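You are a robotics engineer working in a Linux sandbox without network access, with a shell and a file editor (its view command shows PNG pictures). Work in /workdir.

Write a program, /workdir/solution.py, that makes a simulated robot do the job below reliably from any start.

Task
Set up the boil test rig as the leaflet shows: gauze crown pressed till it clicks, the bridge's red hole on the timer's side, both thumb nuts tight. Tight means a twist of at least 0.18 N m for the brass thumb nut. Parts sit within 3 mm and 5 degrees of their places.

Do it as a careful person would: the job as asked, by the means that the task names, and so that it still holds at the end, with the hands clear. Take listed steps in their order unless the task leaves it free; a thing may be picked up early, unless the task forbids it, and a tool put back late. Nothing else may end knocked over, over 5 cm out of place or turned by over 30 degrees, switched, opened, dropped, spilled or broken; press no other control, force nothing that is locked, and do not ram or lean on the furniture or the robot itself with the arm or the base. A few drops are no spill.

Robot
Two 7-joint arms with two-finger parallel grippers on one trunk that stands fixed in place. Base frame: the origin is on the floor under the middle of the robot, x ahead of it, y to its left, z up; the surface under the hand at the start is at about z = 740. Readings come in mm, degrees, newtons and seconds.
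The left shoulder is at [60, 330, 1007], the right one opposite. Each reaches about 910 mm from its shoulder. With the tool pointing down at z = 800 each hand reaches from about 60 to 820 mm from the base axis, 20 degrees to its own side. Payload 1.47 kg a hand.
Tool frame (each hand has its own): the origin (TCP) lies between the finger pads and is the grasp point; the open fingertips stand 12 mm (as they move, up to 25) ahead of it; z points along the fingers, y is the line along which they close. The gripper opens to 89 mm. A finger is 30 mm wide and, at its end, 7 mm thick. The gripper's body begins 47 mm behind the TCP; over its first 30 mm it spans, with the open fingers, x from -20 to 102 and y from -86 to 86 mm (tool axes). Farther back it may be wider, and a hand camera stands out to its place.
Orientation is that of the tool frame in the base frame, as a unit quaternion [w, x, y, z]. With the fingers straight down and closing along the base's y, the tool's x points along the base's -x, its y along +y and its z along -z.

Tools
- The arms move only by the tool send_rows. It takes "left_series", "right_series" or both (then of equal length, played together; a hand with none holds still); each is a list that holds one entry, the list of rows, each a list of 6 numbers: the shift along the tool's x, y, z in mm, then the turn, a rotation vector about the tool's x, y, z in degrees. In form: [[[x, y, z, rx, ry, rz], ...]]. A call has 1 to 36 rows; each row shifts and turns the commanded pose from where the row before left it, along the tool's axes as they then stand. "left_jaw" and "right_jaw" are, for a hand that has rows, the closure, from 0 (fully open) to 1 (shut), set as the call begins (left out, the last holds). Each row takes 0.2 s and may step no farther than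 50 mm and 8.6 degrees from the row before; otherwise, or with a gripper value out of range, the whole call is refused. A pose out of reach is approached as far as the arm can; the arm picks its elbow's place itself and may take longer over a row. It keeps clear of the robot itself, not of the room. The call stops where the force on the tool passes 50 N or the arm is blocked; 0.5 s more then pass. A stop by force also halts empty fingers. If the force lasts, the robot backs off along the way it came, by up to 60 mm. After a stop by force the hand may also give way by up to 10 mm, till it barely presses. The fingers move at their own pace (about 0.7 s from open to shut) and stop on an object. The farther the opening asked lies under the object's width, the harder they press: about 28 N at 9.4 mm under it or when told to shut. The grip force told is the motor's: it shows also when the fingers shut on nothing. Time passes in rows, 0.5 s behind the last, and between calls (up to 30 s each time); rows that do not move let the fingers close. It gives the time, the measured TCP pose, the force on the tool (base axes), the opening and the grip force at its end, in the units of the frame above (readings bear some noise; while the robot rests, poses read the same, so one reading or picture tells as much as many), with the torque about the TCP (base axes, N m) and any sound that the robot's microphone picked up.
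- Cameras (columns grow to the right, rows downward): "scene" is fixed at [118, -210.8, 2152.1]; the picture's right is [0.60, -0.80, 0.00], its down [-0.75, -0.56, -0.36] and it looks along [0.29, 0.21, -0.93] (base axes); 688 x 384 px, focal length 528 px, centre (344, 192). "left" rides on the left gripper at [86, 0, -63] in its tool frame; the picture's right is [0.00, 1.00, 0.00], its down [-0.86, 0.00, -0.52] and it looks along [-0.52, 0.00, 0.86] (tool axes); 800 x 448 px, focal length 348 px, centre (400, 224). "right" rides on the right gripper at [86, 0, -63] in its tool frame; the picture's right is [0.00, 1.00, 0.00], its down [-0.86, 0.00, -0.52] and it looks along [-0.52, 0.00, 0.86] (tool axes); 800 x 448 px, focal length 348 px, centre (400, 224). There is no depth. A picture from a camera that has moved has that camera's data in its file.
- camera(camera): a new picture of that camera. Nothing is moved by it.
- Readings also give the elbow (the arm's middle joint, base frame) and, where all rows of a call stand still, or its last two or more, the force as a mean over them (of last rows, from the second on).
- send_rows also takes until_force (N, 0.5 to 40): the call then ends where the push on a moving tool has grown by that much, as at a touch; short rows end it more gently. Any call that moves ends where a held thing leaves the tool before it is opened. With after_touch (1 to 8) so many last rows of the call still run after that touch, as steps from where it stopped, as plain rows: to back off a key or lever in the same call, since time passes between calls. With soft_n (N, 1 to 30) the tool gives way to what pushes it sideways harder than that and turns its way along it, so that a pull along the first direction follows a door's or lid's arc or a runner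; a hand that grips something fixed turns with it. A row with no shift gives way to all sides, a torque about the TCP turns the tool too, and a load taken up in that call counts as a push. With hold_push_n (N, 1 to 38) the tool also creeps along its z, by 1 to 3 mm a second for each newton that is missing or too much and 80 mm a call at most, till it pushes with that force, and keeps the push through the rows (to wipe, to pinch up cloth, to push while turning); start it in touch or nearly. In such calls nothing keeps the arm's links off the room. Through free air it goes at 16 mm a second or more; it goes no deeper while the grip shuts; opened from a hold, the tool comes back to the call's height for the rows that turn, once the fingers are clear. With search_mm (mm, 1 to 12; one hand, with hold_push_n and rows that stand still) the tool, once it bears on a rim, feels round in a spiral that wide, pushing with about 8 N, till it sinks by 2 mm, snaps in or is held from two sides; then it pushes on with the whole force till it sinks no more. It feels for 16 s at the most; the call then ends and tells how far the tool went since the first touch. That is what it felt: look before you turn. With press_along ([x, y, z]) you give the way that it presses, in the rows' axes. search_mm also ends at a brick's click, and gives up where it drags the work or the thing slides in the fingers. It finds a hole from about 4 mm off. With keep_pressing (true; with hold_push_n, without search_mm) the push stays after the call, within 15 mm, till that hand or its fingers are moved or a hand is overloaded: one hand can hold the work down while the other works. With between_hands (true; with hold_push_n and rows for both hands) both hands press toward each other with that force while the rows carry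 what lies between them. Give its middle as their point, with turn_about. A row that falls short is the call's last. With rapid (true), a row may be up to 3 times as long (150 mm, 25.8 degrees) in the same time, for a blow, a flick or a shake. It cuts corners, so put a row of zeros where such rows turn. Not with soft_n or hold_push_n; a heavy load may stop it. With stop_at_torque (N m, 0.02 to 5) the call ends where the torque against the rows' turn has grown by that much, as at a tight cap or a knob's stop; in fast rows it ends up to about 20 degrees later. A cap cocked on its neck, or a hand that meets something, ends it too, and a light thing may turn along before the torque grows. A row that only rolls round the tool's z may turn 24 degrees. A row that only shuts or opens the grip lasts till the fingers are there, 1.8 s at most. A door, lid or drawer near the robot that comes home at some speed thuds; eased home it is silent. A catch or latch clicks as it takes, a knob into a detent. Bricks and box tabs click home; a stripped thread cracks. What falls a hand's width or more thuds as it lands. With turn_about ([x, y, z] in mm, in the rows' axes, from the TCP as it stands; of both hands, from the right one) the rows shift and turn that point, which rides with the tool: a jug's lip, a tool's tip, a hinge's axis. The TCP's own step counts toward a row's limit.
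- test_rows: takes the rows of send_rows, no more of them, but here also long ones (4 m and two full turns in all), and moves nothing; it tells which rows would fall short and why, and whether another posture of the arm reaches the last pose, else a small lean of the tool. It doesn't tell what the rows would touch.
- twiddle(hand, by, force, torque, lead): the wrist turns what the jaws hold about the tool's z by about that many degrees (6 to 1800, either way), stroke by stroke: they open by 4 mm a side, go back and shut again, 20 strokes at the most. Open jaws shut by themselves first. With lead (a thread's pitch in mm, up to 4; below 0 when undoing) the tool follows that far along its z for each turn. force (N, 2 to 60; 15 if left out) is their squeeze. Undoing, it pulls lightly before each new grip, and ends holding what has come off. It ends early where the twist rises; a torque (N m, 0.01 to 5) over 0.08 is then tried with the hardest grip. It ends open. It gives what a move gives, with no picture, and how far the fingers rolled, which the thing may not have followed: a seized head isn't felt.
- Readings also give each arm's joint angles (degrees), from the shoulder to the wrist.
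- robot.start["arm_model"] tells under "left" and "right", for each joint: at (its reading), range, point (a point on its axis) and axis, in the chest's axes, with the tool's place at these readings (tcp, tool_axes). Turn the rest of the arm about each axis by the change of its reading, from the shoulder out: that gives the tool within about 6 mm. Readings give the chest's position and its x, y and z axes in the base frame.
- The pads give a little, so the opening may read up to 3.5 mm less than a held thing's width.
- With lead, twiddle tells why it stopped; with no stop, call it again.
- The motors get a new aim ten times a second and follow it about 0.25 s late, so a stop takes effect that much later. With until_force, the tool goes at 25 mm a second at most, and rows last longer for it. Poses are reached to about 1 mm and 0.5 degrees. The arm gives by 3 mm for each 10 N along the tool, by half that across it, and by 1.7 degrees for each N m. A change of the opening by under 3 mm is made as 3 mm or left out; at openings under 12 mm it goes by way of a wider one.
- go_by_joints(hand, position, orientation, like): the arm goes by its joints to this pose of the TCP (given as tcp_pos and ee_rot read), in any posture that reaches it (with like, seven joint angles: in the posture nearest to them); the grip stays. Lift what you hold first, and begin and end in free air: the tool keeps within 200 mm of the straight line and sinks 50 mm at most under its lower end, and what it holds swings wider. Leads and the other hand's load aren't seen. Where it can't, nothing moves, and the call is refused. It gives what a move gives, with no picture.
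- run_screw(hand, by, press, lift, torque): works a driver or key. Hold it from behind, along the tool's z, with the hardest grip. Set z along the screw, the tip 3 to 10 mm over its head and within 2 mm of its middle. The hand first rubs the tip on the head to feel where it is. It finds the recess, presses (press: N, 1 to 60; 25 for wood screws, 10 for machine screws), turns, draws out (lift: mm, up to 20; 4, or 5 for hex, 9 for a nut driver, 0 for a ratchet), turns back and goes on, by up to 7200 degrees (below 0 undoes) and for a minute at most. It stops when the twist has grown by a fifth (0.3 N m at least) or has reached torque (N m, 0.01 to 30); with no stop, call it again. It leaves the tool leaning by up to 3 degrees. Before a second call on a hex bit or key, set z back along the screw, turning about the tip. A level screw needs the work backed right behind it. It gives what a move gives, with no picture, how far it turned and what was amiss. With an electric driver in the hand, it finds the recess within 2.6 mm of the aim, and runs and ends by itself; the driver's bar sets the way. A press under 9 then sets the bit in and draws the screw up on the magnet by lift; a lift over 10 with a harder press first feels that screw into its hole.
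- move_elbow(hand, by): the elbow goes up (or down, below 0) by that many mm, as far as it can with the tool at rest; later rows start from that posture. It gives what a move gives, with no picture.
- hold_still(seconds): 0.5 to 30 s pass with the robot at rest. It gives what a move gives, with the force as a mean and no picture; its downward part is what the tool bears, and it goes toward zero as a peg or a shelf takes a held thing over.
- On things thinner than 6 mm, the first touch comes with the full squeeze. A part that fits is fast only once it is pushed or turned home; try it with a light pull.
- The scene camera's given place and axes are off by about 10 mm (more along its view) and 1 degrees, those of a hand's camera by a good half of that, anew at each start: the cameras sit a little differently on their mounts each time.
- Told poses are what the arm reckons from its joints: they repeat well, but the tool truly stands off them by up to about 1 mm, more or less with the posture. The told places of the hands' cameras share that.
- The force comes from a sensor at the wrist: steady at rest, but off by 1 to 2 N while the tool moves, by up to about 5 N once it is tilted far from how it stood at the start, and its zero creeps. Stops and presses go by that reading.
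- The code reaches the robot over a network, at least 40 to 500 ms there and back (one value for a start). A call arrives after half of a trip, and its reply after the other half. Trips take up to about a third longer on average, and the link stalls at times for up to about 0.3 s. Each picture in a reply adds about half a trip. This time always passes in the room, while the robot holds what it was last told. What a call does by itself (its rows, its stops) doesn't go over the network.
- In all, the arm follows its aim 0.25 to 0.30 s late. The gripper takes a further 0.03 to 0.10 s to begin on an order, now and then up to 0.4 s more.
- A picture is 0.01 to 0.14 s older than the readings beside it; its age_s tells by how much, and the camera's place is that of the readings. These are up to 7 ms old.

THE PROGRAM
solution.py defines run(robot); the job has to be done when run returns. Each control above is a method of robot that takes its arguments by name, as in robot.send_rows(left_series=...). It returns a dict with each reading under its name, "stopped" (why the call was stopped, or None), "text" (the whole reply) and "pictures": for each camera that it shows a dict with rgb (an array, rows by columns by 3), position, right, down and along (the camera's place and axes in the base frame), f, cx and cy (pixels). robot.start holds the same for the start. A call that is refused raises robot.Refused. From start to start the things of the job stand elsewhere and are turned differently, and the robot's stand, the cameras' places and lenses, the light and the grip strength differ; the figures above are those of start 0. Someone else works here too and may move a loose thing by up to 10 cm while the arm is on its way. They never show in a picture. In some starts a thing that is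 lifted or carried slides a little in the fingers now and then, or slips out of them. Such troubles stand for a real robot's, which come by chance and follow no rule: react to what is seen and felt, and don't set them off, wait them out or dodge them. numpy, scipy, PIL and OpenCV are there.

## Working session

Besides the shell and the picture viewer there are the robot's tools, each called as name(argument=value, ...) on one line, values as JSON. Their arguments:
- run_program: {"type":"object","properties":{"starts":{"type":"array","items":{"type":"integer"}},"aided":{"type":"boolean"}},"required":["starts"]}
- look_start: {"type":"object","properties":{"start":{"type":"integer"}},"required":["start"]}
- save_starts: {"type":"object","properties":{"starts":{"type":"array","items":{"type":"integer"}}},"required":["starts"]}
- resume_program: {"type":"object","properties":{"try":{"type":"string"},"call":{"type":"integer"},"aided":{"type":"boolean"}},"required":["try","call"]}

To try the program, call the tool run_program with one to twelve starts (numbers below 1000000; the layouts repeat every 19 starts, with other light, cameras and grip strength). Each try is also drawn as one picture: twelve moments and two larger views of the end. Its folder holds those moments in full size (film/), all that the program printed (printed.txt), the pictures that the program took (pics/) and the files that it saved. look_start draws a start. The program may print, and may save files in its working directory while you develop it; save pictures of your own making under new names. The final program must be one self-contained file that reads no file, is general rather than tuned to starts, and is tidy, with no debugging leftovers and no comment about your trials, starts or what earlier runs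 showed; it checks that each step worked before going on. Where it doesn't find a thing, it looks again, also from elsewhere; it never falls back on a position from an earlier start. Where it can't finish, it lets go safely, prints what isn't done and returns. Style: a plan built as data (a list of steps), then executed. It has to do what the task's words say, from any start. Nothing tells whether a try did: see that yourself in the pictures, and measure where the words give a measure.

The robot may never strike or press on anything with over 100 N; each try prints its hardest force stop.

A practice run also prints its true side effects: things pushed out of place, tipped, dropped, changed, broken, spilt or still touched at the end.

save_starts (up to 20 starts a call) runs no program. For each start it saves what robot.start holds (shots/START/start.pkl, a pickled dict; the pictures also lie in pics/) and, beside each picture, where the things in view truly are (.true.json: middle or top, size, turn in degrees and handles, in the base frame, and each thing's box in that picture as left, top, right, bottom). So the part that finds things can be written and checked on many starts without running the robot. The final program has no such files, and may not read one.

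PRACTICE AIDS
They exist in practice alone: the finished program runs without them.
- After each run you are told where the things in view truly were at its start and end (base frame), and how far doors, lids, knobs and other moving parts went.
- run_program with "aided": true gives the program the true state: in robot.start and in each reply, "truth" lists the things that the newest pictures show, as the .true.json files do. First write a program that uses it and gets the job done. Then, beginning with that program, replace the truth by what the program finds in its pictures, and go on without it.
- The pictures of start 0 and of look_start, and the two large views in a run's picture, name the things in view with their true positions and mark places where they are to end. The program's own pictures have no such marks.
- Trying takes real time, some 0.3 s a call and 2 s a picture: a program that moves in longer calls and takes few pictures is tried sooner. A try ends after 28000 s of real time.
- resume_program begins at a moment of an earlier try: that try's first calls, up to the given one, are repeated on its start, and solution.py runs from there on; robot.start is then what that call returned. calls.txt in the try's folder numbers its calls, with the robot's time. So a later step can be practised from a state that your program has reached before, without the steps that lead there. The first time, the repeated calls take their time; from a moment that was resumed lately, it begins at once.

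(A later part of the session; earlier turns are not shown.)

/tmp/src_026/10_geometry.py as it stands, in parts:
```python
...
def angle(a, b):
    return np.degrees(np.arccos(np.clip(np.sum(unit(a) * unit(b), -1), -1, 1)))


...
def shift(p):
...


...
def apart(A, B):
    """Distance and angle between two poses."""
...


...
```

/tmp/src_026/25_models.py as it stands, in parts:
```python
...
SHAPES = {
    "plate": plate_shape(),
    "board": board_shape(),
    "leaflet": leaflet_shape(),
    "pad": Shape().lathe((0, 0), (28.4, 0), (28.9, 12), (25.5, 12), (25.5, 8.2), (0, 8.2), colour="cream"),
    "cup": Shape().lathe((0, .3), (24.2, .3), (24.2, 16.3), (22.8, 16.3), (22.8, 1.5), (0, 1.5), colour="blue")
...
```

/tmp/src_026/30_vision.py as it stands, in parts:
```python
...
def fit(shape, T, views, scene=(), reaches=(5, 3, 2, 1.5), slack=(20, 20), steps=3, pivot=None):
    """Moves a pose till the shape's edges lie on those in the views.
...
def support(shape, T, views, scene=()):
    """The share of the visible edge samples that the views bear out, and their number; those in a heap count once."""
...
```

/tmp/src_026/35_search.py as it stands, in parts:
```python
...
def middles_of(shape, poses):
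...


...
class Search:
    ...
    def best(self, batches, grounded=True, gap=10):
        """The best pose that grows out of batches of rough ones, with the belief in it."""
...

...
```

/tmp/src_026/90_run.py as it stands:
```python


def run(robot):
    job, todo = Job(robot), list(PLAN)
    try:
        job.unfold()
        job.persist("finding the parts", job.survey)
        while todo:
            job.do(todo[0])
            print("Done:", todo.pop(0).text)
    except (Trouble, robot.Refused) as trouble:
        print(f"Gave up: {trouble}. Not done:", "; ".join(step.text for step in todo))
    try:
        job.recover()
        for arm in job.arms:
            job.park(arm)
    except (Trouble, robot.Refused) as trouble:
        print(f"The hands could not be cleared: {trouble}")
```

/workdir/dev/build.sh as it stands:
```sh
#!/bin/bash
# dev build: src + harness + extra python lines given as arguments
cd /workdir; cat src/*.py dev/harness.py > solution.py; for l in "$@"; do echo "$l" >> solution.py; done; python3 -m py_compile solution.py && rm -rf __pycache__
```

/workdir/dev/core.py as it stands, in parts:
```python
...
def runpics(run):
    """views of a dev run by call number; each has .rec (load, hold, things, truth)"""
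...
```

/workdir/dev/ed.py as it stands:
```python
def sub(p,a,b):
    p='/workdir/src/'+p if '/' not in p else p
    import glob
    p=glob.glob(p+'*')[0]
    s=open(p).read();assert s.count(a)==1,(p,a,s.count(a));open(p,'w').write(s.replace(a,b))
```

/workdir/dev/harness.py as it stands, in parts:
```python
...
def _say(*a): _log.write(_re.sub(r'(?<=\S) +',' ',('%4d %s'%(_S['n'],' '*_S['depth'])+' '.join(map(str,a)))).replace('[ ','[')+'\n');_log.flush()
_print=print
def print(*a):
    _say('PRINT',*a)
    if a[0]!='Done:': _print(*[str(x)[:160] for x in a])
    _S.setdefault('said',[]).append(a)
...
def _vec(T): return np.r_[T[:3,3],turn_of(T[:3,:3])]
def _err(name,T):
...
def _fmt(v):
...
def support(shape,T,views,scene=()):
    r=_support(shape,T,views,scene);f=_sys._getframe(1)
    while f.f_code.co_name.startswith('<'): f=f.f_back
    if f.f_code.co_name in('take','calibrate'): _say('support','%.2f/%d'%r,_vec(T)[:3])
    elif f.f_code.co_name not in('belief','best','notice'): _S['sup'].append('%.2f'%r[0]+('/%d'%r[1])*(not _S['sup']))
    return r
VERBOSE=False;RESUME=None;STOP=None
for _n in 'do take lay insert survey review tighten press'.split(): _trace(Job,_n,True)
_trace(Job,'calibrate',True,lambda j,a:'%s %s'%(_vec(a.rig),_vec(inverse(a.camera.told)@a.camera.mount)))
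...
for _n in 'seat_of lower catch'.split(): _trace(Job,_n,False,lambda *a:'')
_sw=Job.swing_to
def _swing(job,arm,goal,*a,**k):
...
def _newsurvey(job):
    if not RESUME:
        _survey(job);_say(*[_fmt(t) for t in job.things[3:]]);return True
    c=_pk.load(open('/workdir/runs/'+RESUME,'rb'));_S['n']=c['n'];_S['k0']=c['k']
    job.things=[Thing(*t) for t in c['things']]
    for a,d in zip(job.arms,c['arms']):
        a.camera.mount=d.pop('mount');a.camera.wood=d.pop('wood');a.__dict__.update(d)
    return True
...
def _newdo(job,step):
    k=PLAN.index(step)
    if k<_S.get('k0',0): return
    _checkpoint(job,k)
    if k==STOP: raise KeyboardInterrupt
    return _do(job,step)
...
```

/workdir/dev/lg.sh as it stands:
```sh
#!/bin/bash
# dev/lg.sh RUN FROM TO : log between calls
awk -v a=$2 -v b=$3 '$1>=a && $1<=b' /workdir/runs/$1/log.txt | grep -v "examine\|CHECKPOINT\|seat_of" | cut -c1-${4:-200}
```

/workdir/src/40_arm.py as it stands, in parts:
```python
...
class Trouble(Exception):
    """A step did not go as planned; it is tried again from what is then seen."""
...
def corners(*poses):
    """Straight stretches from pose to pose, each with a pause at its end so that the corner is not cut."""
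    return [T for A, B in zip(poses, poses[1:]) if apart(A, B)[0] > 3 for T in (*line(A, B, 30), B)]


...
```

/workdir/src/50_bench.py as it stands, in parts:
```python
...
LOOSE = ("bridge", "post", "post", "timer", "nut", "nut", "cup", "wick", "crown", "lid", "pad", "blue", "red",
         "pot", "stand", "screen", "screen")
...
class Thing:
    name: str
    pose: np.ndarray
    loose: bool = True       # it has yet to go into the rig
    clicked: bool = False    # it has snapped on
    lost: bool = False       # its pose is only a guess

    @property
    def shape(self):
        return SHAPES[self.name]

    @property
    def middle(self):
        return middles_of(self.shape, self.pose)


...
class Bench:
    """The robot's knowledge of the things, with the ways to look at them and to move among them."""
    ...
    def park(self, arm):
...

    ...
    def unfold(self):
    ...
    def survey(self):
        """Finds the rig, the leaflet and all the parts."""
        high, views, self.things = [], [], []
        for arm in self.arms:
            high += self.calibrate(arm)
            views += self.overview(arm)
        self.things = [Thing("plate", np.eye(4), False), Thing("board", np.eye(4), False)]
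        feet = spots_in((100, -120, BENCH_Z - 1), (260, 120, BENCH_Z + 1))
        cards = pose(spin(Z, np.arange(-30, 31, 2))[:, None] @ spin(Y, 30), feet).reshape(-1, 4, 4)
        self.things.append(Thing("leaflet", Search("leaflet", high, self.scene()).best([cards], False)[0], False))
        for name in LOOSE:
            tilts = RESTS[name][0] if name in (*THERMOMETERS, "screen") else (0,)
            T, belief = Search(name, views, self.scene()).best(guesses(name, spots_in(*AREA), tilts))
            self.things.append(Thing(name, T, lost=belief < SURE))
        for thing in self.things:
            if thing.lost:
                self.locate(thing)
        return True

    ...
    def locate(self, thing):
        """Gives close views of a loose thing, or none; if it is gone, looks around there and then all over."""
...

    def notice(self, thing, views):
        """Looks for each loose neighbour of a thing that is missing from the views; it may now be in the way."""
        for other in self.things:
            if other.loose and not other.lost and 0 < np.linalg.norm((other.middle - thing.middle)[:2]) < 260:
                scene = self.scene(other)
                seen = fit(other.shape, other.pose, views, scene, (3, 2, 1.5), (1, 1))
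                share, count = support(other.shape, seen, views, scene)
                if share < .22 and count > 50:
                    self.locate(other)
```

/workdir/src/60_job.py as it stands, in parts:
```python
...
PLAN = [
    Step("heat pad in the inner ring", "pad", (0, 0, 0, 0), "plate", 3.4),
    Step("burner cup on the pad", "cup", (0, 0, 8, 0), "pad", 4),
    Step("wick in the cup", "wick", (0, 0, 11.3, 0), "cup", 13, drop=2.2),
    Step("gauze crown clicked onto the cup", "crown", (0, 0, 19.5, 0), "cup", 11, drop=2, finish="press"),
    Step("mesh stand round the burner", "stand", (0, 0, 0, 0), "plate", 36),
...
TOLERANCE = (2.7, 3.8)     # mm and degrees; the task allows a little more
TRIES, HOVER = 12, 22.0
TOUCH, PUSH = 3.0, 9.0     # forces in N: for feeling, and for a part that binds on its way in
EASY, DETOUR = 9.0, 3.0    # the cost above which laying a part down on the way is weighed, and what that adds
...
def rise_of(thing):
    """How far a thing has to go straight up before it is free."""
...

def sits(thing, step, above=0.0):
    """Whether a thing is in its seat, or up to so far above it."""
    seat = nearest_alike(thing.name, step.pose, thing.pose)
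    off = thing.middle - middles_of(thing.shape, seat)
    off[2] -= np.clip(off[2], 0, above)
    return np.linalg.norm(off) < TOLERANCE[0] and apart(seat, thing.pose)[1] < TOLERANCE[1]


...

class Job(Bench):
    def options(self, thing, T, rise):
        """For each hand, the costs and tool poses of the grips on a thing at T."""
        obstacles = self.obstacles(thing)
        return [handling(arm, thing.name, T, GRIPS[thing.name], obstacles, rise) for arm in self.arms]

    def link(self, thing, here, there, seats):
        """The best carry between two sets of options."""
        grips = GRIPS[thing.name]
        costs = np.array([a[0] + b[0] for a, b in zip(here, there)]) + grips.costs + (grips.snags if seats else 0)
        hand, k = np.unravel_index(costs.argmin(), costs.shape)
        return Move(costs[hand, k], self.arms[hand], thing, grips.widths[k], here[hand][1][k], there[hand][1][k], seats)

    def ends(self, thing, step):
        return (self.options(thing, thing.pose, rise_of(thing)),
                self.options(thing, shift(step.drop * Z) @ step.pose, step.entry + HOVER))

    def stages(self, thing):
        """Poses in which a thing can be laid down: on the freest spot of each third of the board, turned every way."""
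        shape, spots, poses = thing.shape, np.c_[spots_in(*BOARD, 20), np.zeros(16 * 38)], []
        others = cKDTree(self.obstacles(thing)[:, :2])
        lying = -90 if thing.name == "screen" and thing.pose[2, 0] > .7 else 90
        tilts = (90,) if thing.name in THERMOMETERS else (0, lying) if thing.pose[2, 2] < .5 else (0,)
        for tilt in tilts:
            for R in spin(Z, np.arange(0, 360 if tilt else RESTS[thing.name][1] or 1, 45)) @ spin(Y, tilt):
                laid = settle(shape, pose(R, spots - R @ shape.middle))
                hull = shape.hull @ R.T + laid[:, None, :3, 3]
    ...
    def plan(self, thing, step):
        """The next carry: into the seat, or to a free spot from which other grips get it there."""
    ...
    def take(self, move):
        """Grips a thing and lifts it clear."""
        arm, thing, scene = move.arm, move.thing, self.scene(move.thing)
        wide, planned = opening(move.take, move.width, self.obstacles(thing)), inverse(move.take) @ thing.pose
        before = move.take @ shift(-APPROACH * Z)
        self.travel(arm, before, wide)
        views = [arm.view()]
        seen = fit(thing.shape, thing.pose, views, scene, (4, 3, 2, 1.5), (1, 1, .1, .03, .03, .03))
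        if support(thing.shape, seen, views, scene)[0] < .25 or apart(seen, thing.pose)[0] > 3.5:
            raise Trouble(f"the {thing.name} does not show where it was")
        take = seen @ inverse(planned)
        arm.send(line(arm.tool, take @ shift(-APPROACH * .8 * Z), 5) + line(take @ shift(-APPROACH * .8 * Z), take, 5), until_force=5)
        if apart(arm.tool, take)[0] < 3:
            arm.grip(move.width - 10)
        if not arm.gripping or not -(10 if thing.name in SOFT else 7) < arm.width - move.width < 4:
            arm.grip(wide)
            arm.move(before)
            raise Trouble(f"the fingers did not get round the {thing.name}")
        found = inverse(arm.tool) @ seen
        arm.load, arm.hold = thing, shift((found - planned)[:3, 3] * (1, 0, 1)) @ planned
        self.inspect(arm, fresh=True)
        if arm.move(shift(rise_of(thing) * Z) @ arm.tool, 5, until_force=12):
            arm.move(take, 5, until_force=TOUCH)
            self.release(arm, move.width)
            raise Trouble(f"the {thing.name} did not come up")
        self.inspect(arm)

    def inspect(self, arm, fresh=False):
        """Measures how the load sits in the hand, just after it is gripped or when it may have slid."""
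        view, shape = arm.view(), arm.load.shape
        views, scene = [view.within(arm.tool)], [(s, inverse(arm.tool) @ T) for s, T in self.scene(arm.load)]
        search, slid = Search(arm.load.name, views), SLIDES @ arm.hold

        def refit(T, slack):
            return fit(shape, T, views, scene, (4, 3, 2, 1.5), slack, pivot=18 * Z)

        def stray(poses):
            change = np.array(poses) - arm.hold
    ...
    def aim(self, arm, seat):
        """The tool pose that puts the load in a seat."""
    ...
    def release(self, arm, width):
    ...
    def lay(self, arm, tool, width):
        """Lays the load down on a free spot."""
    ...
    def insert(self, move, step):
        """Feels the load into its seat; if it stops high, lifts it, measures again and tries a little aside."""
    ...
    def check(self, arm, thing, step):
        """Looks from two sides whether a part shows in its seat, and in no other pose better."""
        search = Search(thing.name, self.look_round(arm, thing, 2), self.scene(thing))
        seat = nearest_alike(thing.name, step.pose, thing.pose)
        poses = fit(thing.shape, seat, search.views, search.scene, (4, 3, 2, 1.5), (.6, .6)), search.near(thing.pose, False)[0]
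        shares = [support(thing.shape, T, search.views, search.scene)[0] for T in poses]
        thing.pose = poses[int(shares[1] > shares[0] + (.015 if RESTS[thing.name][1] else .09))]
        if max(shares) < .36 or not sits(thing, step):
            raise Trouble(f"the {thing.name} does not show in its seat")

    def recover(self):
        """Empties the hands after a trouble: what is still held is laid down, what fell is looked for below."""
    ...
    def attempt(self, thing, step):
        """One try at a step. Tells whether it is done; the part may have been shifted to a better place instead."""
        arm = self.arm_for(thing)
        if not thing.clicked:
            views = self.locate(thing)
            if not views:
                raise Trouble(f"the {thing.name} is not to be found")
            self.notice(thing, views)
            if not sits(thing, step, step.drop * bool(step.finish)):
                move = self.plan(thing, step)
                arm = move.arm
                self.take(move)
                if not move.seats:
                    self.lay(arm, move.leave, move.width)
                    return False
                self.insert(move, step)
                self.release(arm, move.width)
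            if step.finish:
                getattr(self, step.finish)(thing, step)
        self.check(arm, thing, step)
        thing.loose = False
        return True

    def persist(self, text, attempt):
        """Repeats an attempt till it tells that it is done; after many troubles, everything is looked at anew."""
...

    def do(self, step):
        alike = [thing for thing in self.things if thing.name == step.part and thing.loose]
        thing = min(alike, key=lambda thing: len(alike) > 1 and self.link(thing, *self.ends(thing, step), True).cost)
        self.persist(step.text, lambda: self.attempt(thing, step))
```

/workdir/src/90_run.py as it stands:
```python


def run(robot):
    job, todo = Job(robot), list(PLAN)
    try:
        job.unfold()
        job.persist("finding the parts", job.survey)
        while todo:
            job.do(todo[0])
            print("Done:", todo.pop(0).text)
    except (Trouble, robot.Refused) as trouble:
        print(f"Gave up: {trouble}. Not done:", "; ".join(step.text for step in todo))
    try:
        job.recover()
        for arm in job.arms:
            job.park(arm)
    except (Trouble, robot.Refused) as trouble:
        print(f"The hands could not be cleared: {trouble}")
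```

```bash
cd /workdir; python3 - <<'E'
exec(open('/workdir/dev/ed.py').read())
sub('40','if apart(A, B)[0] > 3 for T in','if max(apart(A, B)) > 3 for T in')
sub('50','''    lost: bool = False       # its pose is only a guess
''','''    lost: bool = False       # its pose is only a guess
    nudged: bool = False     # when it was last handled, it was only slid within its seat
''')
sub('60','''def sits(thing, step, above=0.0):
    """Whether a thing is in its seat, or up to so far above it."""''','''def sits(thing, step, above=0.0, slack=1):
    """Whether a thing is in its seat, or up to so far above it, within so many times the tolerance."""''')
sub('60','''np.linalg.norm(off) < TOLERANCE[0] and apart(seat, thing.pose)[1] < TOLERANCE[1]''','''np.linalg.norm(off) < slack * TOLERANCE[0] and apart(seat, thing.pose)[1] < slack * TOLERANCE[1]''')
sub('60','''        """Grips a thing and lifts it clear."""''','''        """Grips a thing where a last look shows it."""''')
sub('60','''        self.inspect(arm, fresh=True)
        if arm.move(shift(rise_of(thing) * Z) @ arm.tool, 5, until_force=12):
            arm.move(take, 5, until_force=TOUCH)
            self.release(arm, move.width)
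            raise Trouble(f"the {thing.name} did not come up")
        self.inspect(arm)
''','''        self.inspect(arm, fresh=True)

    def lift(self, move):
        arm, down = move.arm, move.arm.tool
        if arm.move(shift(rise_of(move.thing) * Z) @ down, 5, until_force=12):
            arm.move(down, 5, until_force=TOUCH)
            self.release(arm, move.width)
            raise Trouble(f"the {move.thing.name} did not come up")
        self.inspect(arm)

    def nudge(self, arm, step):
        """Slides the load to the middle of its seat and presses it down; lifted, it might take its host along."""
        tool = self.aim(arm, step.pose)
        height = (arm.tool @ arm.hold)[2, 3] - step.seat[2]
        arm.move(shift(height * Z) @ tool, .5, until_force=TOUCH)
        arm.move(shift(-(max(height, 0) + 3.5) * Z) @ arm.tool, 2, until_force=PUSH)
''')
sub('60','''            if not sits(thing, step, step.drop * bool(step.finish)):
                move = self.plan(thing, step)
                arm = move.arm
                self.take(move)
                if not move.seats:
                    self.lay(arm, move.leave, move.width)
                    return False
                self.insert(move, step)
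                self.release(arm, move.width)
''','''            above = step.drop * bool(step.finish)
            if not sits(thing, step, above):
                move = self.plan(thing, step)
                arm, thing.nudged = move.arm, move.seats and not thing.nudged and sits(thing, step, above, 2)
                self.take(move)
                if thing.nudged:
                    self.nudge(arm, step)
                else:
                    self.lift(move)
                    if not move.seats:
                        self.lay(arm, move.leave, move.width)
                        return False
                    self.insert(move, step)
                self.release(arm, move.width)
''')
E
cat > dev/audit.py <<'E'
exec(open('/workdir/dev/core.py').read())
import re
rows={}
for run in sys.argv[1:]:
    P=runpics(run);ns=[r['n'] for r in P.recs]
    cks=[int(l.split()[0]) for l in open(f'/workdir/runs/{run}/log.txt') if '< check' in l]
    for c in cks:
        use=[n for n in ns if n<=c][-2:];views=[P[n] for n in use];things=views[-1].rec['things']
        for i,(name,T,loose) in enumerate(things):
            if loose or i<3: continue
            scene=[(SHAPES[n],U) for k,(n,U,l) in enumerate(things) if k!=i]
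            seen=fit(SHAPES[name],T,views,scene,(3,2,1.5),(1,1));s,n=support(SHAPES[name],seen,views,scene)
            if n>50:
                rows.setdefault(name,[]).append((s,n,*apart(seen,T)))
                if s<.25 or apart(seen,T)[0]>2.3: print(run,c,name,'%.2f/%d %.1f %.1f'%(s,n,*apart(seen,T)),flush=True)
for k,r in rows.items(): r=np.array(r);print(k,len(r),'share min %.2f med %.2f'%(r[:,0].min(),np.median(r[:,0])))
E
export OMP_NUM_THREADS=1; (python3 dev/audit.py 025_start{1,11,17,7} 026_start{22,28} > /tmp/new1.txt 2>&1 &  python3 dev/audit.py 026_start{31,32,33,34,35,37} > /tmp/new2.txt 2>&1; wait); cat /tmp/new1.txt /tmp/new2.txt | grep -c start;  cat /tmp/new1.txt /tmp/new2.txt | grep -v start | cut -c1-170 | head -50; cat /tmp/new1.txt /tmp/new2.txt | grep start | awk '{print $3}' | sort | uniq -c
```

```text
11
pad 53 share min 0.31 med 0.48
cup 12 share min 0.32 med 0.48
crown 37 share min 0.35 med 0.49
stand 64 share min 0.34 med 0.58
pot 66 share min 0.18 med 0.47
lid 55 share min 0.36 med 0.61
screen 103 share min 0.29 med 0.61
post 68 share min 0.10 med 0.68
bridge 27 share min 0.16 med 0.65
nut 29 share min 0.35 med 0.57
blue 7 share min 0.14 med 0.62
red 5 share min 0.34 med 0.46
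pad 56 share min 0.38 med 0.50
cup 13 share min 0.45 med 0.50
crown 32 share min 0.30 med 0.50
stand 58 share min 0.42 med 0.56
pot 57 share min 0.23 med 0.48
lid 47 share min 0.41 med 0.61
screen 83 share min 0.39 med 0.59
post 55 share min 0.28 med 0.66
bridge 24 share min 0.23 med 0.63
nut 26 share min 0.11 med 0.56
blue 6 share min 0.13 med 0.61
red 4 share min 0.18 med 0.38
      2 blue
      2 bridge
      2 nut
      1 post
      2 pot
      2 red
```

```bash
cat /tmp/new1.txt /tmp/new2.txt | grep start
```

```text
025_start11 612 bridge 0.16/77 0.4 0.1
025_start11 612 post 0.10/125 0.4 0.3
025_start11 612 blue 0.14/56 0.2 0.1
025_start11 612 pot 0.18/73 0.2 0.3
026_start31 587 nut 0.11/65 0.1 0.0
026_start31 587 red 0.24/90 1.4 0.7
026_start34 504 bridge 0.23/558 0.8 0.8
026_start34 596 nut 0.18/77 0.1 0.1
026_start34 596 blue 0.13/116 0.2 0.1
026_start34 596 red 0.18/112 0.9 0.4
026_start35 343 pot 0.23/526 0.7 0.6
```

```bash
cd /workdir; sed -e "s/'< check' in l/'< locate 3v' in l/; s/\[-2:\]/[-3:]/; s/if s<.25 or apart(seen,T)\[0\]>2.3/if s<.26/" dev/audit.py > /tmp/audit2.py; export OMP_NUM_THREADS=1; (python3 /tmp/audit2.py 025_start{1,11,17,7} 026_start{22,28} > /tmp/new1.txt 2>&1 &  python3 /tmp/audit2.py 026_start{31,32,33,34,37} > /tmp/new2.txt 2>&1; wait); cat /tmp/new1.txt /tmp/new2.txt | grep start | head -40
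```

```text
026_start22 282 pot 0.24/121 0.4 0.4
026_start22 505 pot 0.26/127 0.3 0.7
026_start22 583 bridge 0.26/128 0.3 0.2
```

```bash
cd /workdir; python3 - <<'E'
exec(open('/workdir/dev/ed.py').read())
sub('50','''    loose: bool = True       # it has yet to go into the rig
    clicked: bool = False    # it has snapped on
    lost: bool = False       # its pose is only a guess
    nudged: bool = False     # when it was last handled, it was only slid within its seat
''','''    step: object = None      # the step that has put it into the rig
    clicked: bool = False    # it has snapped on
    lost: bool = False       # its pose is only a guess
    nudged: bool = False     # when it was last handled, it was only slid within its seat

    @property
    def loose(self):
        return self.name in LOOSE and not self.step
''')
sub('50','''[Thing("plate", np.eye(4), False), Thing("board", np.eye(4), False)]''','''[Thing("plate", np.eye(4)), Thing("board", np.eye(4))]''')
sub('50','''.best([cards], False)[0], False))''','''.best([cards], False)[0]))''')
s=open('/workdir/src/50_bench.py').read()
i=s.index('''
    def notice(self''')
open('/workdir/src/50_bench.py','w').write(s[:i]+'''
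    def missing(self, thing, views):
        """Whether views that should show a thing do not."""
        scene = self.scene(thing)
        share, count = support(thing.shape, fit(thing.shape, thing.pose, views, scene, (3, 2, 1.5), (1, 1)), views, scene)
        return share < .24 and count > 50
''')
sub('60','''class Job(Bench):
''','''class Job(Bench):
    @property
    def todo(self):
        return [step for step in PLAN if all(thing.step is not step for thing in self.things)]

    def notice(self, thing, views):
        """Looks for each part that is missing from views of another; it may be in the way now, or out of its seat."""
        for other in self.things:
            near = 0 < np.linalg.norm((other.middle - thing.middle)[:2]) < 260 or other.step
            if near and other.name in LOOSE and not other.lost and self.missing(other, views):
                before = other.pose
                self.locate(other)
                if other.step and (other.lost or sits(other, other.step, slack=2)):
                    other.pose, other.lost = before, False
                elif other.step:
                    print(f"{other.step.text}: the {other.name} has left its seat")
                    other.step, other.clicked = None, False

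''')
sub('60','''        if max(shares) < .36 or not sits(thing, step):
''','''        self.notice(thing, search.views)
        if max(shares) < .36 or not sits(thing, step):
''')
sub('60','''        thing.loose = False
        return True
''','''        thing.step = step
        print("Done:", step.text)
        return True
''')
sub('60','''    def do(self, step):
        alike = [thing for thing in self.things if thing.name == step.part and thing.loose]
        thing = min(alike, key=lambda thing: len(alike) > 1 and self.link(thing, *self.ends(thing, step), True).cost)
        self.persist(step.text, lambda: self.attempt(thing, step))''','''    def do(self, step):
        """Works at a step, with the handiest part, till it is done or an earlier one has to be done again."""
        def effort(thing):
            return 0 if sits(thing, step, step.entry, 3) else self.link(thing, *self.ends(thing, step), True).cost

        thing = min((thing for thing in self.things if thing.name == step.part and thing.loose), key=effort)
        self.persist(step.text, lambda: step is not self.todo[0] or self.attempt(thing, step))''')
sub('60','''TRIES, HOVER = 12, 22.0
''','''TRIES, REPEATS = 12, 6     # attempts at one step, and steps that may be done over in all
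HOVER = 22.0               # how far above its entry a part is measured for the last time
''')
open('/workdir/src/90_run.py','w').write('''

def run(robot):
    job = Job(robot)
    try:
        job.unfold()
        job.persist("finding the parts", job.survey)
        for _ in range(len(PLAN) + REPEATS):
            if job.todo:
                job.do(job.todo[0])
    except (Trouble, robot.Refused) as trouble:
        print("Gave up:", trouble)
    if job.todo:
        print("Not done:", "; ".join(step.text for step in job.todo))
    try:
        job.recover()
        for arm in job.arms:
            job.park(arm)
    except (Trouble, robot.Refused) as trouble:
        print("The hands could not be cleared:", trouble)
''')
h=open('/workdir/dev/harness.py').read()
h=h.replace("    job.things=[Thing(*t) for t in c['things']]\n","""    job.things=[Thing(t[0],t[1],None,t[3]) for t in c['things']]
    for s in PLAN[:c['k']]: min((t for t,u in zip(job.things,c['things']) if t.name==s.part and not u[2]),key=lambda t:np.linalg.norm(t.middle-middles_of(t.shape,s.pose))).step=s
""")
h=h.replace("    if k<_S.get('k0',0): return\n","")
h=h.replace("'do take lay insert survey review tighten press'","'do take nudge lay insert survey review tighten press'")
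h=h.replace("_sw=Job.swing_to","""_ft=Job.foot
def _foot(job,arm,tool,widths):
    T=_ft(job,arm,tool,widths)
    if apart(T,tool)[0]>1 and angle(tool[:3,2],-Z)>3: _say('foot',arm.hand[0],_vec(tool)[:3],'lean %.0f back %.0f'%(angle(tool[:3,2],-Z),apart(T,tool)[0]))
    return T
Job.foot=_foot
_ms=Job.missing
def _missing(job,thing,views):
    r=_ms(job,thing,views)
    if r: _say('MISSING',_fmt(thing),_err(thing.name,thing.pose))
    return r
Job.missing=_missing
_sw=Job.swing_to""")
h=h.replace("'belief','best','notice'","'belief','best','missing'")
open('/workdir/dev/harness.py','w').write(h)
E
grep -n "loose" src/*.py dev/plan.py | cut -c1-160; dev/build.sh 'RESUME="026_start31/ck16.pkl"'
```

```text
src/50_bench.py:31:    def loose(self):
src/50_bench.py:207:        """Looks over the whole board again, and for each loose thing that is not where it was."""
src/50_bench.py:210:            if thing.loose and Search(thing.name, views, self.scene(thing)).near(thing.pose)[1] < SURE:
src/50_bench.py:251:        """Gives close views of a loose thing, or none; if it is gone, looks around there and then all over."""
src/60_job.py:444:        thing = min((thing for thing in self.things if thing.name == step.part and thing.loose), key=effort)
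dev/plan.py:14:        c=[x for x in j.things if x.name==step.part and x.loose]
dev/plan.py:23:        x.pose=step.pose;x.loose=False
```

resume_program(try="026_start31", call=561, aided=true)

```text
start 31: the program ran to its end; ended at 1775 s after 27 calls; force stops 0; side effects: none; picture: runs/027_start31/film.png
truly, at the start (base frame, mm): cream heat pad middle [443.0, 52.0, 758.0], turned -114.0 degrees; blue burner cup middle [459.0, 222.0, 760.0], turned 120.0 degrees; black felt wick middle [541.0, 274.0, 763.0], turned 98.0 degrees; tall mesh pot stand middle [580.0, 200.0, 784.0], turned -90.0 degrees; tapered test pot middle [477.0, -278.0, 781.0], turned 127.0 degrees; vented test pot lid middle [495.0, -442.0, 764.0], turned -104.0 degrees; half windscreen middle [779.0, 164.0, 790.0], turned 10.0 degrees; half windscreen middle [697.0, -295.0, 794.0], turned 176.0 degrees; square post middle [580.0, -355.0, 831.0], turned -90.0 degrees; square post middle [580.0, -425.0, 831.0], turned -90.0 degrees; thermometer bridge middle [539.0, -77.0, 757.0], turned 77.0 degrees; blue dial thermometer middle [598.0, -467.0, 769.0], turned 156.0 degrees; red dial thermometer middle [722.0, -440.0, 810.0], turned -90.0 degrees; yellow timer middle [590.0, -285.0, 761.0], turned -90.0 degrees; gauze crown middle [633.0, 77.0, 760.0], turned 2.0 degrees; brass thumb nut middle [448.0, -23.0, 759.0], turned -143.0 degrees
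truly, at the end (base frame, mm): cream heat pad middle [666.0, -99.0, 768.0], turned -131.0 degrees; blue burner cup middle [665.0, -99.0, 778.0], turned -132.0 degrees; black felt wick middle [664.0, -100.0, 784.0], turned -31.0 degrees; tall mesh pot stand middle [666.0, -99.0, 794.0], turned 90.0 degrees; tapered test pot middle [674.0, -99.0, 847.0], turned -89.0 degrees; vented test pot lid middle [666.0, -100.0, 882.0], turned 163.0 degrees; half windscreen middle [632.0, -99.0, 804.0], turned 90.0 degrees; half windscreen middle [698.0, -99.0, 804.0], turned -90.0 degrees; square post middle [665.0, -194.0, 841.0], turned -92.0 degrees; square post middle [665.0, -5.0, 841.0], turned 179.0 degrees; thermometer bridge middle [665.0, -100.0, 907.0], turned -89.0 degrees; blue dial thermometer middle [665.0, -100.0, 883.0], turned 147.0 degrees; red dial thermometer middle [666.0, -148.0, 872.0], turned -16.0 degrees; yellow timer middle [613.0, -190.0, 771.0], turned -90.0 degrees; gauze crown middle [665.0, -99.0, 790.0], turned 80.0 degrees; brass thumb nut middle [665.0, -5.0, 919.0], turned 22.0 degrees
calls 588 sim 1774 real 1403 cpu 12
```

```bash
cd /workdir; dev/lg.sh 027_start31 561 600 200 | head -40; dev/build.sh
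```

```text
 561 > do 'timer in its f' [0s/1337s]
 567 < locate 3views <timer [-74.8 -185.2 -0.7] t1>err[-0.1 0. 0.4] t1/0
 567 > take Move(right timer c7.5 w30 p-45 lean45/45 seat) [1721s/1358s]
 569 support 0.58/144 [-74.8 -185.3 -9.8]
 570 . r until_force=5 p [-74.7 -193.3 24.9] F [0.6 -0.7 0.2] w 42.4 0.1
 571 . r right_jaw=0.78 p [-74.7 -193.5 24.7] F [0.5 -0.7 0.5] w 30.0 26.7
 572 < inspect [0. -8.4 34.2 -100.8 -100.8 -41.8] err[-0.4 0.1 0.7] t1/0 0.55/141 0.54 0.54 0.55 0.41 0.37 0.42
 573 . r until_force=12 p [-74.2 -194. 54.4] F [0.6 -0.8 -0.1] w 30.0 27.2
 574 < inspect [0. -8.4 34.2 -100.8 -100.8 -41.8] err[-0. -0.3 0.4] t1/1 0.58/141 0.57 0.56 0.58 0.40 0.28 0.48
 574 > insert Move(right timer c7.5 w30 p-45 lean45/45 seat) 'timer in its f' [1734s/1372s]
 574 foot r [-53. -98.1 62.8] lean 45 back 42
 576 < inspect [0. -8.4 34.2 -100.8 -100.8 -41.8] err[0.5 -0.6 0.9] t0/1 0.53/141 0.52 0.51 0.53 0.39 0.30 0.50
 577 . r until_force=3.0 p [-52. -98.7 35.1] F [-0.1 -0.4 0.8] w 30.0 26.7 stopped in row 9 TOUCH
 577 < lower 0.85 
 578 . r right_jaw=0.6 p [-51.9 -98.9 35.1] F [0.6 -0.7 0.3] w 36.0 0.1
 579 foot r [-51.6 -127.6 63.2] lean 45 back 14
 582 . r go_by_joints p [-96.5 -52.8 240.2] F [0.3 0.2 -1.1] w 88.8 0.2
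 587 < check <timer [-52.1 -90.5 10.1] t0> off 1.4 0.3 err[-0.2 -0.3 1.3] t0/0 0.64/234 0.64 0.62 0.55 0.70 0.73 0.73
 587 PRINT Done: timer in its frame
```

run_program(starts=[38,40,43,44,53,54,41,48], aided=true)

```text
start 38: the program ran to its end; ended at 1928 s after 636 calls; force stops 0; side effects: none; picture: runs/028_start38/film.png
truly, at the start (base frame, mm): cream heat pad middle [424.0, 417.0, 755.0], turned -118.0 degrees; blue burner cup middle [419.0, 334.0, 756.0], turned -12.0 degrees; black felt wick middle [503.0, 410.0, 763.0], turned -173.0 degrees; tall mesh pot stand middle [616.0, 389.0, 784.0], turned 75.0 degrees; tapered test pot middle [478.0, -173.0, 781.0], turned -105.0 degrees; vented test pot lid middle [448.0, -296.0, 764.0], turned 43.0 degrees; half windscreen middle [776.0, 301.0, 791.0], turned 49.0 degrees; half windscreen middle [690.0, -162.0, 794.0], turned 70.0 degrees; square post middle [580.0, -205.0, 831.0], turned -90.0 degrees; square post middle [580.0, -275.0, 831.0], turned -90.0 degrees; thermometer bridge middle [535.0, 50.0, 757.0], turned -90.0 degrees; blue dial thermometer middle [612.0, -316.0, 769.0], turned 179.0 degrees; red dial thermometer middle [721.0, -290.0, 810.0], turned -90.0 degrees; yellow timer middle [480.0, -57.0, 761.0], turned -47.0 degrees; gauze crown middle [606.0, 293.0, 760.0], turned -123.0 degrees; brass thumb nut middle [480.0, 130.0, 759.0], turned 135.0 degrees
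truly, at the end (base frame, mm): tall mesh pot stand middle [665.0, 50.0, 794.0], turned -90.0 degrees; tapered test pot middle [673.0, 51.0, 847.0], turned -90.0 degrees; vented test pot lid middle [664.0, 51.0, 882.0], turned -45.0 degrees; half windscreen middle [633.0, 50.0, 804.0], turned 91.0 degrees; half windscreen middle [697.0, 50.0, 804.0], turned -90.0 degrees; square post middle [665.0, 146.0, 841.0], turned -91.0 degrees; square post middle [665.0, -45.0, 841.0], turned -2.0 degrees; thermometer bridge middle [666.0, 51.0, 907.0], turned -90.0 degrees; blue dial thermometer middle [665.0, 50.0, 883.0], turned 72.0 degrees; red dial thermometer middle [666.0, 3.0, 872.0], turned 23.0 degrees; yellow timer middle [613.0, -40.0, 771.0], turned -90.0 degrees; brass thumb nut middle [665.0, -45.0, 919.0], turned 85.0 degrees; brass thumb nut middle [665.0, 146.0, 919.0], turned -13.0 degrees
burner cup on the pad: the cup does not go into its seat
calls 636 sim 1928 real 3079 cpu 522

start 40: the program ran to its end; ended at 1992 s after 569 calls; force stops 0; side effects: none; picture: runs/028_start40/film.png
truly, at the start (base frame, mm): cream heat pad middle [483.0, 185.0, 758.0], turned -90.0 degrees; blue burner cup middle [483.0, 273.0, 760.0], turned -90.0 degrees; black felt wick middle [447.0, 392.0, 758.0], turned 130.0 degrees; tall mesh pot stand middle [598.0, 328.0, 784.0], turned -77.0 degrees; tapered test pot middle [472.0, -191.0, 781.0], turned -76.0 degrees; vented test pot lid middle [471.0, -334.0, 764.0], turned -112.0 degrees; half windscreen middle [793.0, 304.0, 789.0], turned 48.0 degrees; half windscreen middle [708.0, -210.0, 794.0], turned 17.0 degrees; square post middle [580.0, -255.0, 831.0], turned -90.0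 degrees; square post middle [580.0, -325.0, 831.0], turned -90.0 degrees; thermometer bridge middle [535.0, 0.0, 757.0], turned -90.0 degrees; blue dial thermometer middle [669.0, -301.0, 769.0], turned -86.0 degrees; red dial thermometer middle [722.0, -340.0, 810.0], turned -90.0 degrees; yellow timer middle [632.0, -374.0, 761.0], turned 2.0 degrees; gauze crown middle [599.0, 169.0, 760.0], turned 1.0 degrees; brass thumb nut middle [424.0, 72.0, 750.0], turned 51.0 degrees
truly, at the end (base frame, mm): tall mesh pot stand middle [665.0, 0.0, 794.0], turned 90.0 degrees; tapered test pot middle [674.0, 1.0, 847.0], turned -90.0 degrees; vented test pot lid middle [666.0, 0.0, 882.0], turned 159.0 degrees; half windscreen middle [634.0, 0.0, 804.0], turned 90.0 degrees; half windscreen middle [697.0, 0.0, 804.0], turned -90.0 degrees; square post middle [665.0, 95.0, 841.0], turned -1.0 degrees; square post middle [666.0, -95.0, 841.0], turned -1.0 degrees; thermometer bridge middle [666.0, -1.0, 907.0], turned -90.0 degrees; blue dial thermometer middle [667.0, -1.0, 883.0], turned 26.0 degrees; red dial thermometer middle [666.0, -48.0, 872.0], turned -83.0 degrees; yellow timer middle [612.0, -89.0, 771.0], turned -90.0 degrees; brass thumb nut middle [666.0, -95.0, 919.0], turned -31.0 degrees; brass thumb nut middle [665.0, 95.0, 919.0], turned 10.0 degrees
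calls 569 sim 1992 real 3056 cpu 516

start 43: the program ran to its end; ended at 1960 s after 598 calls; force stops 0; side effects: none; picture: runs/028_start43/film.png
truly, at the start (base frame, mm): cream heat pad middle [329.0, 39.0, 756.0], turned 84.0 degrees; blue burner cup middle [376.0, 207.0, 760.0], turned -113.0 degrees; black felt wick middle [528.0, 121.0, 763.0], turned -112.0 degrees; tall mesh pot stand middle [513.0, 202.0, 784.0], turned -7.0 degrees; tapered test pot middle [358.0, -279.0, 781.0], turned 102.0 degrees; vented test pot lid middle [360.0, -381.0, 764.0], turned -72.0 degrees; half windscreen middle [645.0, 137.0, 790.0], turned -126.0 degrees; half windscreen middle [646.0, -330.0, 794.0], turned 119.0 degrees; square post middle [480.0, -355.0, 831.0], turned -90.0 degrees; square post middle [480.0, -425.0, 831.0], turned -90.0 degrees; thermometer bridge middle [435.0, -100.0, 757.0], turned -90.0 degrees; blue dial thermometer middle [508.0, -499.0, 757.0], turned -135.0 degrees; red dial thermometer middle [622.0, -440.0, 810.0], turned -90.0 degrees; yellow timer middle [473.0, -492.0, 757.0], turned -52.0 degrees; gauze crown middle [508.0, 298.0, 755.0], turned 90.0 degrees; brass thumb nut middle [404.0, 128.0, 759.0], turned -61.0 degrees
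truly, at the end (base frame, mm): cream heat pad middle [565.0, -100.0, 768.0], turned 130.0 degrees; tall mesh pot stand middle [566.0, -100.0, 794.0], turned 90.0 degrees; tapered test pot middle [574.0, -100.0, 847.0], turned -90.0 degrees; vented test pot lid middle [566.0, -100.0, 882.0], turned -45.0 degrees; half windscreen middle [533.0, -100.0, 804.0], turned 90.0 degrees; half windscreen middle [598.0, -99.0, 804.0], turned -90.0 degrees; square post middle [565.0, -195.0, 841.0], turned -92.0 degrees; square post middle [565.0, -5.0, 841.0], turned -2.0 degrees; thermometer bridge middle [566.0, -99.0, 907.0], turned -90.0 degrees; blue dial thermometer middle [566.0, -98.0, 883.0], turned 21.0 degrees; red dial thermometer middle [566.0, -146.0, 872.0], turned -16.0 degrees; yellow timer middle [513.0, -190.0, 771.0], turned -90.0 degrees; gauze crown middle [564.0, -101.0, 790.0], turned -155.0 degrees; brass thumb nut middle [565.0, -4.0, 919.0], turned 31.0 degrees; brass thumb nut middle [565.0, -195.0, 919.0], turned -70.0 degrees
red thermometer in the red hole: the red did not come up
calls 598 sim 1960 real 3056 cpu 527

start 44: the program ran to its end; ended at 1102 s after 371 calls; force stops 0; side effects: none; picture: runs/028_start44/film.png
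truly, at the start (base frame, mm): cream heat pad middle [437.0, 218.0, 758.0], turned 11.0 degrees; blue burner cup middle [495.0, 450.0, 755.0], turned -22.0 degrees; black felt wick middle [371.0, 416.0, 758.0], turned -172.0 degrees; tall mesh pot stand middle [524.0, 337.0, 784.0], turned 26.0 degrees; tapered test pot middle [464.0, -133.0, 781.0], turned -5.0 degrees; vented test pot lid middle [410.0, -272.0, 764.0], turned 167.0 degrees; half windscreen middle [666.0, 333.0, 794.0], turned 17.0 degrees; half windscreen middle [741.0, -27.0, 782.0], turned -91.0 degrees; square post middle [530.0, -205.0, 831.0], turned -90.0 degrees; square post middle [530.0, -275.0, 831.0], turned -90.0 degrees; thermometer bridge middle [485.0, 50.0, 757.0], turned -90.0 degrees; blue dial thermometer middle [572.0, -297.0, 761.0], turned -5.0 degrees; red dial thermometer middle [671.0, -290.0, 810.0], turned -90.0 degrees; yellow timer middle [496.0, -321.0, 761.0], turned 12.0 degrees; gauze crown middle [557.0, 211.0, 760.0], turned 89.0 degrees; brass thumb nut middle [367.0, 212.0, 747.0], turned 5.0 degrees
truly, at the end (base frame, mm): cream heat pad middle [615.0, 50.0, 768.0], turned 34.0 degrees; blue burner cup middle [615.0, 49.0, 778.0], turned -44.0 degrees; black felt wick middle [616.0, 50.0, 784.0], turned 92.0 degrees; tall mesh pot stand middle [615.0, 49.0, 794.0], turned -90.0 degrees; tapered test pot middle [623.0, 49.0, 847.0], turned -90.0 degrees; vented test pot lid middle [615.0, 49.0, 882.0], turned 101.0 degrees; half windscreen middle [666.0, 333.0, 794.0], turned 17.0 degrees; half windscreen middle [741.0, -27.0, 782.0], turned -91.0 degrees; square post middle [530.0, -205.0, 831.0], turned -90.0 degrees; square post middle [530.0,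 -275.0, 831.0], turned -90.0 degrees; thermometer bridge middle [485.0, 50.0, 757.0], turned -90.0 degrees; blue dial thermometer middle [572.0, -297.0, 761.0], turned -5.0 degrees; red dial thermometer middle [671.0, -290.0, 810.0], turned -90.0 degrees; yellow timer middle [496.0, -321.0, 761.0], turned 12.0 degrees; gauze crown middle [615.0, 49.0, 790.0], turned 138.0 degrees; brass thumb nut middle [406.0, -37.0, 759.0], turned -25.0 degrees
burner cup on the pad: the cup has left its seat
burner cup on the pad: no hand can get at the cup
burner cup on the pad: no hand can get at the cup
burner cup on the pad: no hand can get at the cup
burner cup on the pad: no hand can get at the cup
calls 371 sim 1102 real 1962 cpu 472

start 53: the program ran to its end; ended at 1950 s after 616 calls; force stops 0; side effects: none; picture: runs/028_start53/film.png
truly, at the start (base frame, mm): cream heat pad middle [325.0, 41.0, 755.0], turned -90.0 degrees; blue burner cup middle [341.0, -39.0, 760.0], turned 152.0 degrees; black felt wick middle [328.0, 195.0, 760.0], turned -171.0 degrees; tall mesh pot stand middle [469.0, 278.0, 784.0], turned -133.0 degrees; tapered test pot middle [412.0, -275.0, 781.0], turned -96.0 degrees; vented test pot lid middle [360.0, -436.0, 764.0], turned -104.0 degrees; half windscreen middle [650.0, 179.0, 790.0], turned -133.0 degrees; half windscreen middle [615.0, -281.0, 794.0], turned -164.0 degrees; square post middle [480.0, -355.0, 831.0], turned -90.0 degrees; square post middle [480.0, -425.0, 831.0], turned -90.0 degrees; thermometer bridge middle [442.0, -94.0, 757.0], turned -81.0 degrees; blue dial thermometer middle [556.0, -440.0, 799.0], turned -90.0 degrees; red dial thermometer middle [526.0, -360.0, 762.0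], turned 52.0 degrees; yellow timer middle [501.0, -275.0, 761.0], turned -52.0 degrees; gauze crown middle [391.0, 123.0, 760.0], turned 1.0 degrees; brass thumb nut middle [547.0, 163.0, 759.0], turned 177.0 degrees
truly, at the end (base frame, mm): cream heat pad middle [566.0, -99.0, 768.0], turned -48.0 degrees; blue burner cup middle [566.0, -100.0, 778.0], turned 101.0 degrees; tall mesh pot stand middle [566.0, -100.0, 794.0], turned -90.0 degrees; tapered test pot middle [574.0, -99.0, 847.0], turned -89.0 degrees; vented test pot lid middle [565.0, -99.0, 882.0], turned -21.0 degrees; half windscreen middle [534.0, -100.0, 804.0], turned 90.0 degrees; half windscreen middle [597.0, -100.0, 804.0], turned -90.0 degrees; square post middle [565.0, -195.0, 841.0], turned -91.0 degrees; square post middle [566.0, -5.0, 841.0], turned -1.0 degrees; thermometer bridge middle [566.0, -100.0, 907.0], turned -90.0 degrees; blue dial thermometer middle [567.0, -100.0, 883.0], turned -132.0 degrees; red dial thermometer middle [565.0, -147.0, 872.0], turned -152.0 degrees; yellow timer middle [513.0, -190.0, 771.0], turned -90.0 degrees; gauze crown middle [566.0, -100.0, 790.0], turned -54.0 degrees; brass thumb nut middle [566.0, -5.0, 919.0], turned -69.0 degrees; brass thumb nut middle [565.0, -195.0, 919.0], turned -18.0 degrees
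calls 616 sim 1950 real 3078 cpu 563

start 54: the program ran to its end; ended at 2234 s after 627 calls; force stops 0; side effects: none; picture: runs/028_start54/film.png
truly, at the start (base frame, mm): cream heat pad middle [405.0, 137.0, 758.0], turned -3.0 degrees; blue burner cup middle [359.0, 233.0, 760.0], turned -16.0 degrees; black felt wick middle [379.0, 344.0, 758.0], turned 64.0 degrees; tall mesh pot stand middle [508.0, 234.0, 784.0], turned 28.0 degrees; tapered test pot middle [391.0, -240.0, 781.0], turned -90.0 degrees; vented test pot lid middle [358.0, -417.0, 764.0], turned 0.0 degrees; half windscreen middle [624.0, 201.0, 794.0], turned 101.0 degrees; half windscreen middle [673.0, -257.0, 790.0], turned 1.0 degrees; square post middle [480.0, -305.0, 831.0], turned -90.0 degrees; square post middle [480.0, -375.0, 831.0], turned -90.0 degrees; thermometer bridge middle [435.0, -50.0, 757.0], turned -90.0 degrees; blue dial thermometer middle [535.0, -365.0, 769.0], turned -26.0 degrees; red dial thermometer middle [355.0, -329.0, 756.0], turned -129.0 degrees; yellow timer middle [364.0, -171.0, 761.0], turned -25.0 degrees; gauze crown middle [477.0, 140.0, 760.0], turned -90.0 degrees; brass thumb nut middle [317.0, 84.0, 747.0], turned 22.0 degrees
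truly, at the end (base frame, mm): cream heat pad middle [566.0, -50.0, 768.0], turned -20.0 degrees; tall mesh pot stand middle [566.0, -49.0, 794.0], turned -90.0 degrees; tapered test pot middle [574.0, -49.0, 847.0], turned -90.0 degrees; vented test pot lid middle [567.0, -50.0, 882.0], turned -33.0 degrees; half windscreen middle [532.0, -49.0, 804.0], turned 90.0 degrees; half windscreen middle [598.0, -50.0, 804.0], turned -90.0 degrees; square post middle [565.0, -144.0, 841.0], turned -91.0 degrees; square post middle [565.0, 45.0, 841.0], turned 179.0 degrees; thermometer bridge middle [566.0, -49.0, 907.0], turned -90.0 degrees; blue dial thermometer middle [565.0, -49.0, 883.0], turned -159.0 degrees; red dial thermometer middle [567.0, -97.0, 872.0], turned -178.0 degrees; yellow timer middle [512.0, -139.0, 771.0], turned -90.0 degrees; gauze crown middle [565.0, -50.0, 790.0], turned -8.0 degrees; brass thumb nut middle [565.0, -144.0, 919.0], turned 123.0 degrees; brass thumb nut middle [565.0, 45.0, 919.0], turned 35.0 degrees
calls 627 sim 2234 real 3321 cpu 583

start 41: the program ran to its end; ended at 2014 s after 642 calls; force stops 0; side effects: none; picture: runs/028_start41/film.png
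truly, at the start (base frame, mm): cream heat pad middle [447.0, 84.0, 758.0], turned -25.0 degrees; blue burner cup middle [573.0, 329.0, 760.0], turned -83.0 degrees; black felt wick middle [655.0, 317.0, 763.0], turned -8.0 degrees; tall mesh pot stand middle [584.0, 148.0, 784.0], turned 146.0 degrees; tapered test pot middle [515.0, -243.0, 781.0], turned -176.0 degrees; vented test pot lid middle [440.0, -380.0, 764.0], turned -64.0 degrees; half windscreen middle [746.0, 129.0, 791.0], turned 173.0 degrees; half windscreen middle [730.0, -305.0, 791.0], turned -25.0 degrees; square post middle [580.0, -305.0, 831.0], turned -90.0 degrees; square post middle [580.0, -375.0, 831.0], turned -90.0 degrees; thermometer bridge middle [535.0, -50.0, 757.0], turned -90.0 degrees; blue dial thermometer middle [671.0, -420.0, 769.0], turned 78.0 degrees; red dial thermometer middle [722.0, -390.0, 810.0], turned -90.0 degrees; yellow timer middle [470.0, -98.0, 761.0], turned 141.0 degrees; gauze crown middle [483.0, 186.0, 760.0], turned -19.0 degrees; brass thumb nut middle [448.0, 16.0, 759.0], turned 6.0 degrees
truly, at the end (base frame, mm): cream heat pad middle [666.0, -49.0, 768.0], turned -88.0 degrees; blue burner cup middle [667.0, -50.0, 778.0], turned -20.0 degrees; tall mesh pot stand middle [666.0, -50.0, 794.0], turned -90.0 degrees; tapered test pot middle [674.0, -50.0, 847.0], turned -90.0 degrees; vented test pot lid middle [666.0, -49.0, 882.0], turned 98.0 degrees; half windscreen middle [634.0, -49.0, 804.0], turned 90.0 degrees; half windscreen middle [697.0, -49.0, 804.0], turned -90.0 degrees; square post middle [666.0, -144.0, 841.0], turned -91.0 degrees; square post middle [665.0, 45.0, 841.0], turned 179.0 degrees; thermometer bridge middle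 [666.0, -50.0, 907.0], turned -90.0 degrees; blue dial thermometer middle [666.0, -50.0, 883.0], turned 140.0 degrees; red dial thermometer middle [666.0, -96.0, 872.0], turned -28.0 degrees; yellow timer middle [613.0, -140.0, 771.0], turned -89.0 degrees; gauze crown middle [667.0, -50.0, 790.0], turned 98.0 degrees; brass thumb nut middle [665.0, 45.0, 919.0], turned -30.0 degrees; brass thumb nut middle [666.0, -144.0, 919.0], turned -33.0 degrees
wick in the cup: the fingers did not get round the wick
wick in the cup: the fingers did not get round the wick
blue thermometer in the blue hole: the blue is not in the hand as it should be
calls 642 sim 2014 real 3158 cpu 568

start 48: the program ran to its end; ended at 708 s after 248 calls; force stops 0; side effects: none; picture: runs/028_start48/film.png
truly, at the start (base frame, mm): cream heat pad middle [525.0, 150.0, 758.0], turned 92.0 degrees; blue burner cup middle [533.0, 223.0, 760.0], turned -90.0 degrees; black felt wick middle [472.0, 297.0, 758.0], turned -123.0 degrees; tall mesh pot stand middle [629.0, 321.0, 784.0], turned -8.0 degrees; tapered test pot middle [498.0, -193.0, 781.0], turned 150.0 degrees; vented test pot lid middle [543.0, -403.0, 764.0], turned -78.0 degrees; half windscreen middle [752.0, 206.0, 794.0], turned 50.0 degrees; half windscreen middle [823.0, -207.0, 790.0], turned 177.0 degrees; square post middle [630.0, -305.0, 831.0], turned -90.0 degrees; square post middle [630.0, -375.0, 831.0], turned -90.0 degrees; thermometer bridge middle [585.0, -50.0, 757.0], turned -90.0 degrees; blue dial thermometer middle [686.0, -331.0, 769.0], turned -149.0 degrees; red dial thermometer middle [772.0, -390.0, 810.0], turned -90.0 degrees; yellow timer middle [662.0, -245.0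, 761.0], turned 141.0 degrees; gauze crown middle [635.0, 197.0, 760.0], turned -73.0 degrees; brass thumb nut middle [509.0, 53.0, 759.0], turned -4.0 degrees
truly, at the end (base frame, mm): cream heat pad middle [715.0, -50.0, 768.0], turned 22.0 degrees; blue burner cup middle [714.0, -50.0, 778.0], turned 126.0 degrees; black felt wick middle [714.0, -50.0, 784.0], turned -33.0 degrees; tall mesh pot stand middle [629.0, 321.0, 784.0], turned -8.0 degrees; tapered test pot middle [499.0, -193.0, 781.0], turned 150.0 degrees; half windscreen middle [753.0, 206.0, 794.0], turned 50.0 degrees; half windscreen middle [824.0, -207.0, 790.0], turned 177.0 degrees; square post middle [631.0, -305.0, 831.0], turned -90.0 degrees; square post middle [631.0, -375.0, 831.0], turned -90.0 degrees; thermometer bridge middle [585.0, -50.0, 757.0], turned -90.0 degrees; blue dial thermometer middle [689.0, -329.0, 769.0], turned -149.0 degrees; red dial thermometer middle [772.0, -390.0, 810.0], turned -90.0 degrees; yellow timer middle [663.0, -245.0, 761.0], turned 141.0 degrees; gauze crown middle [714.0, -50.0, 790.0], turned -173.0 degrees; brass thumb nut middle [509.0, 53.0, 759.0], turned -4.0 degrees; brass thumb nut middle [476.0, -63.0, 753.0], turned -85.0 degrees
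gauze crown clicked onto the cup: the crown did not click
gauze crown clicked onto the cup: the crown did not click
gauze crown clicked onto the cup: the crown did not click
gauze crown clicked onto the cup: the crown did not click
calls 248 sim 708 real 1477 cpu 325
```

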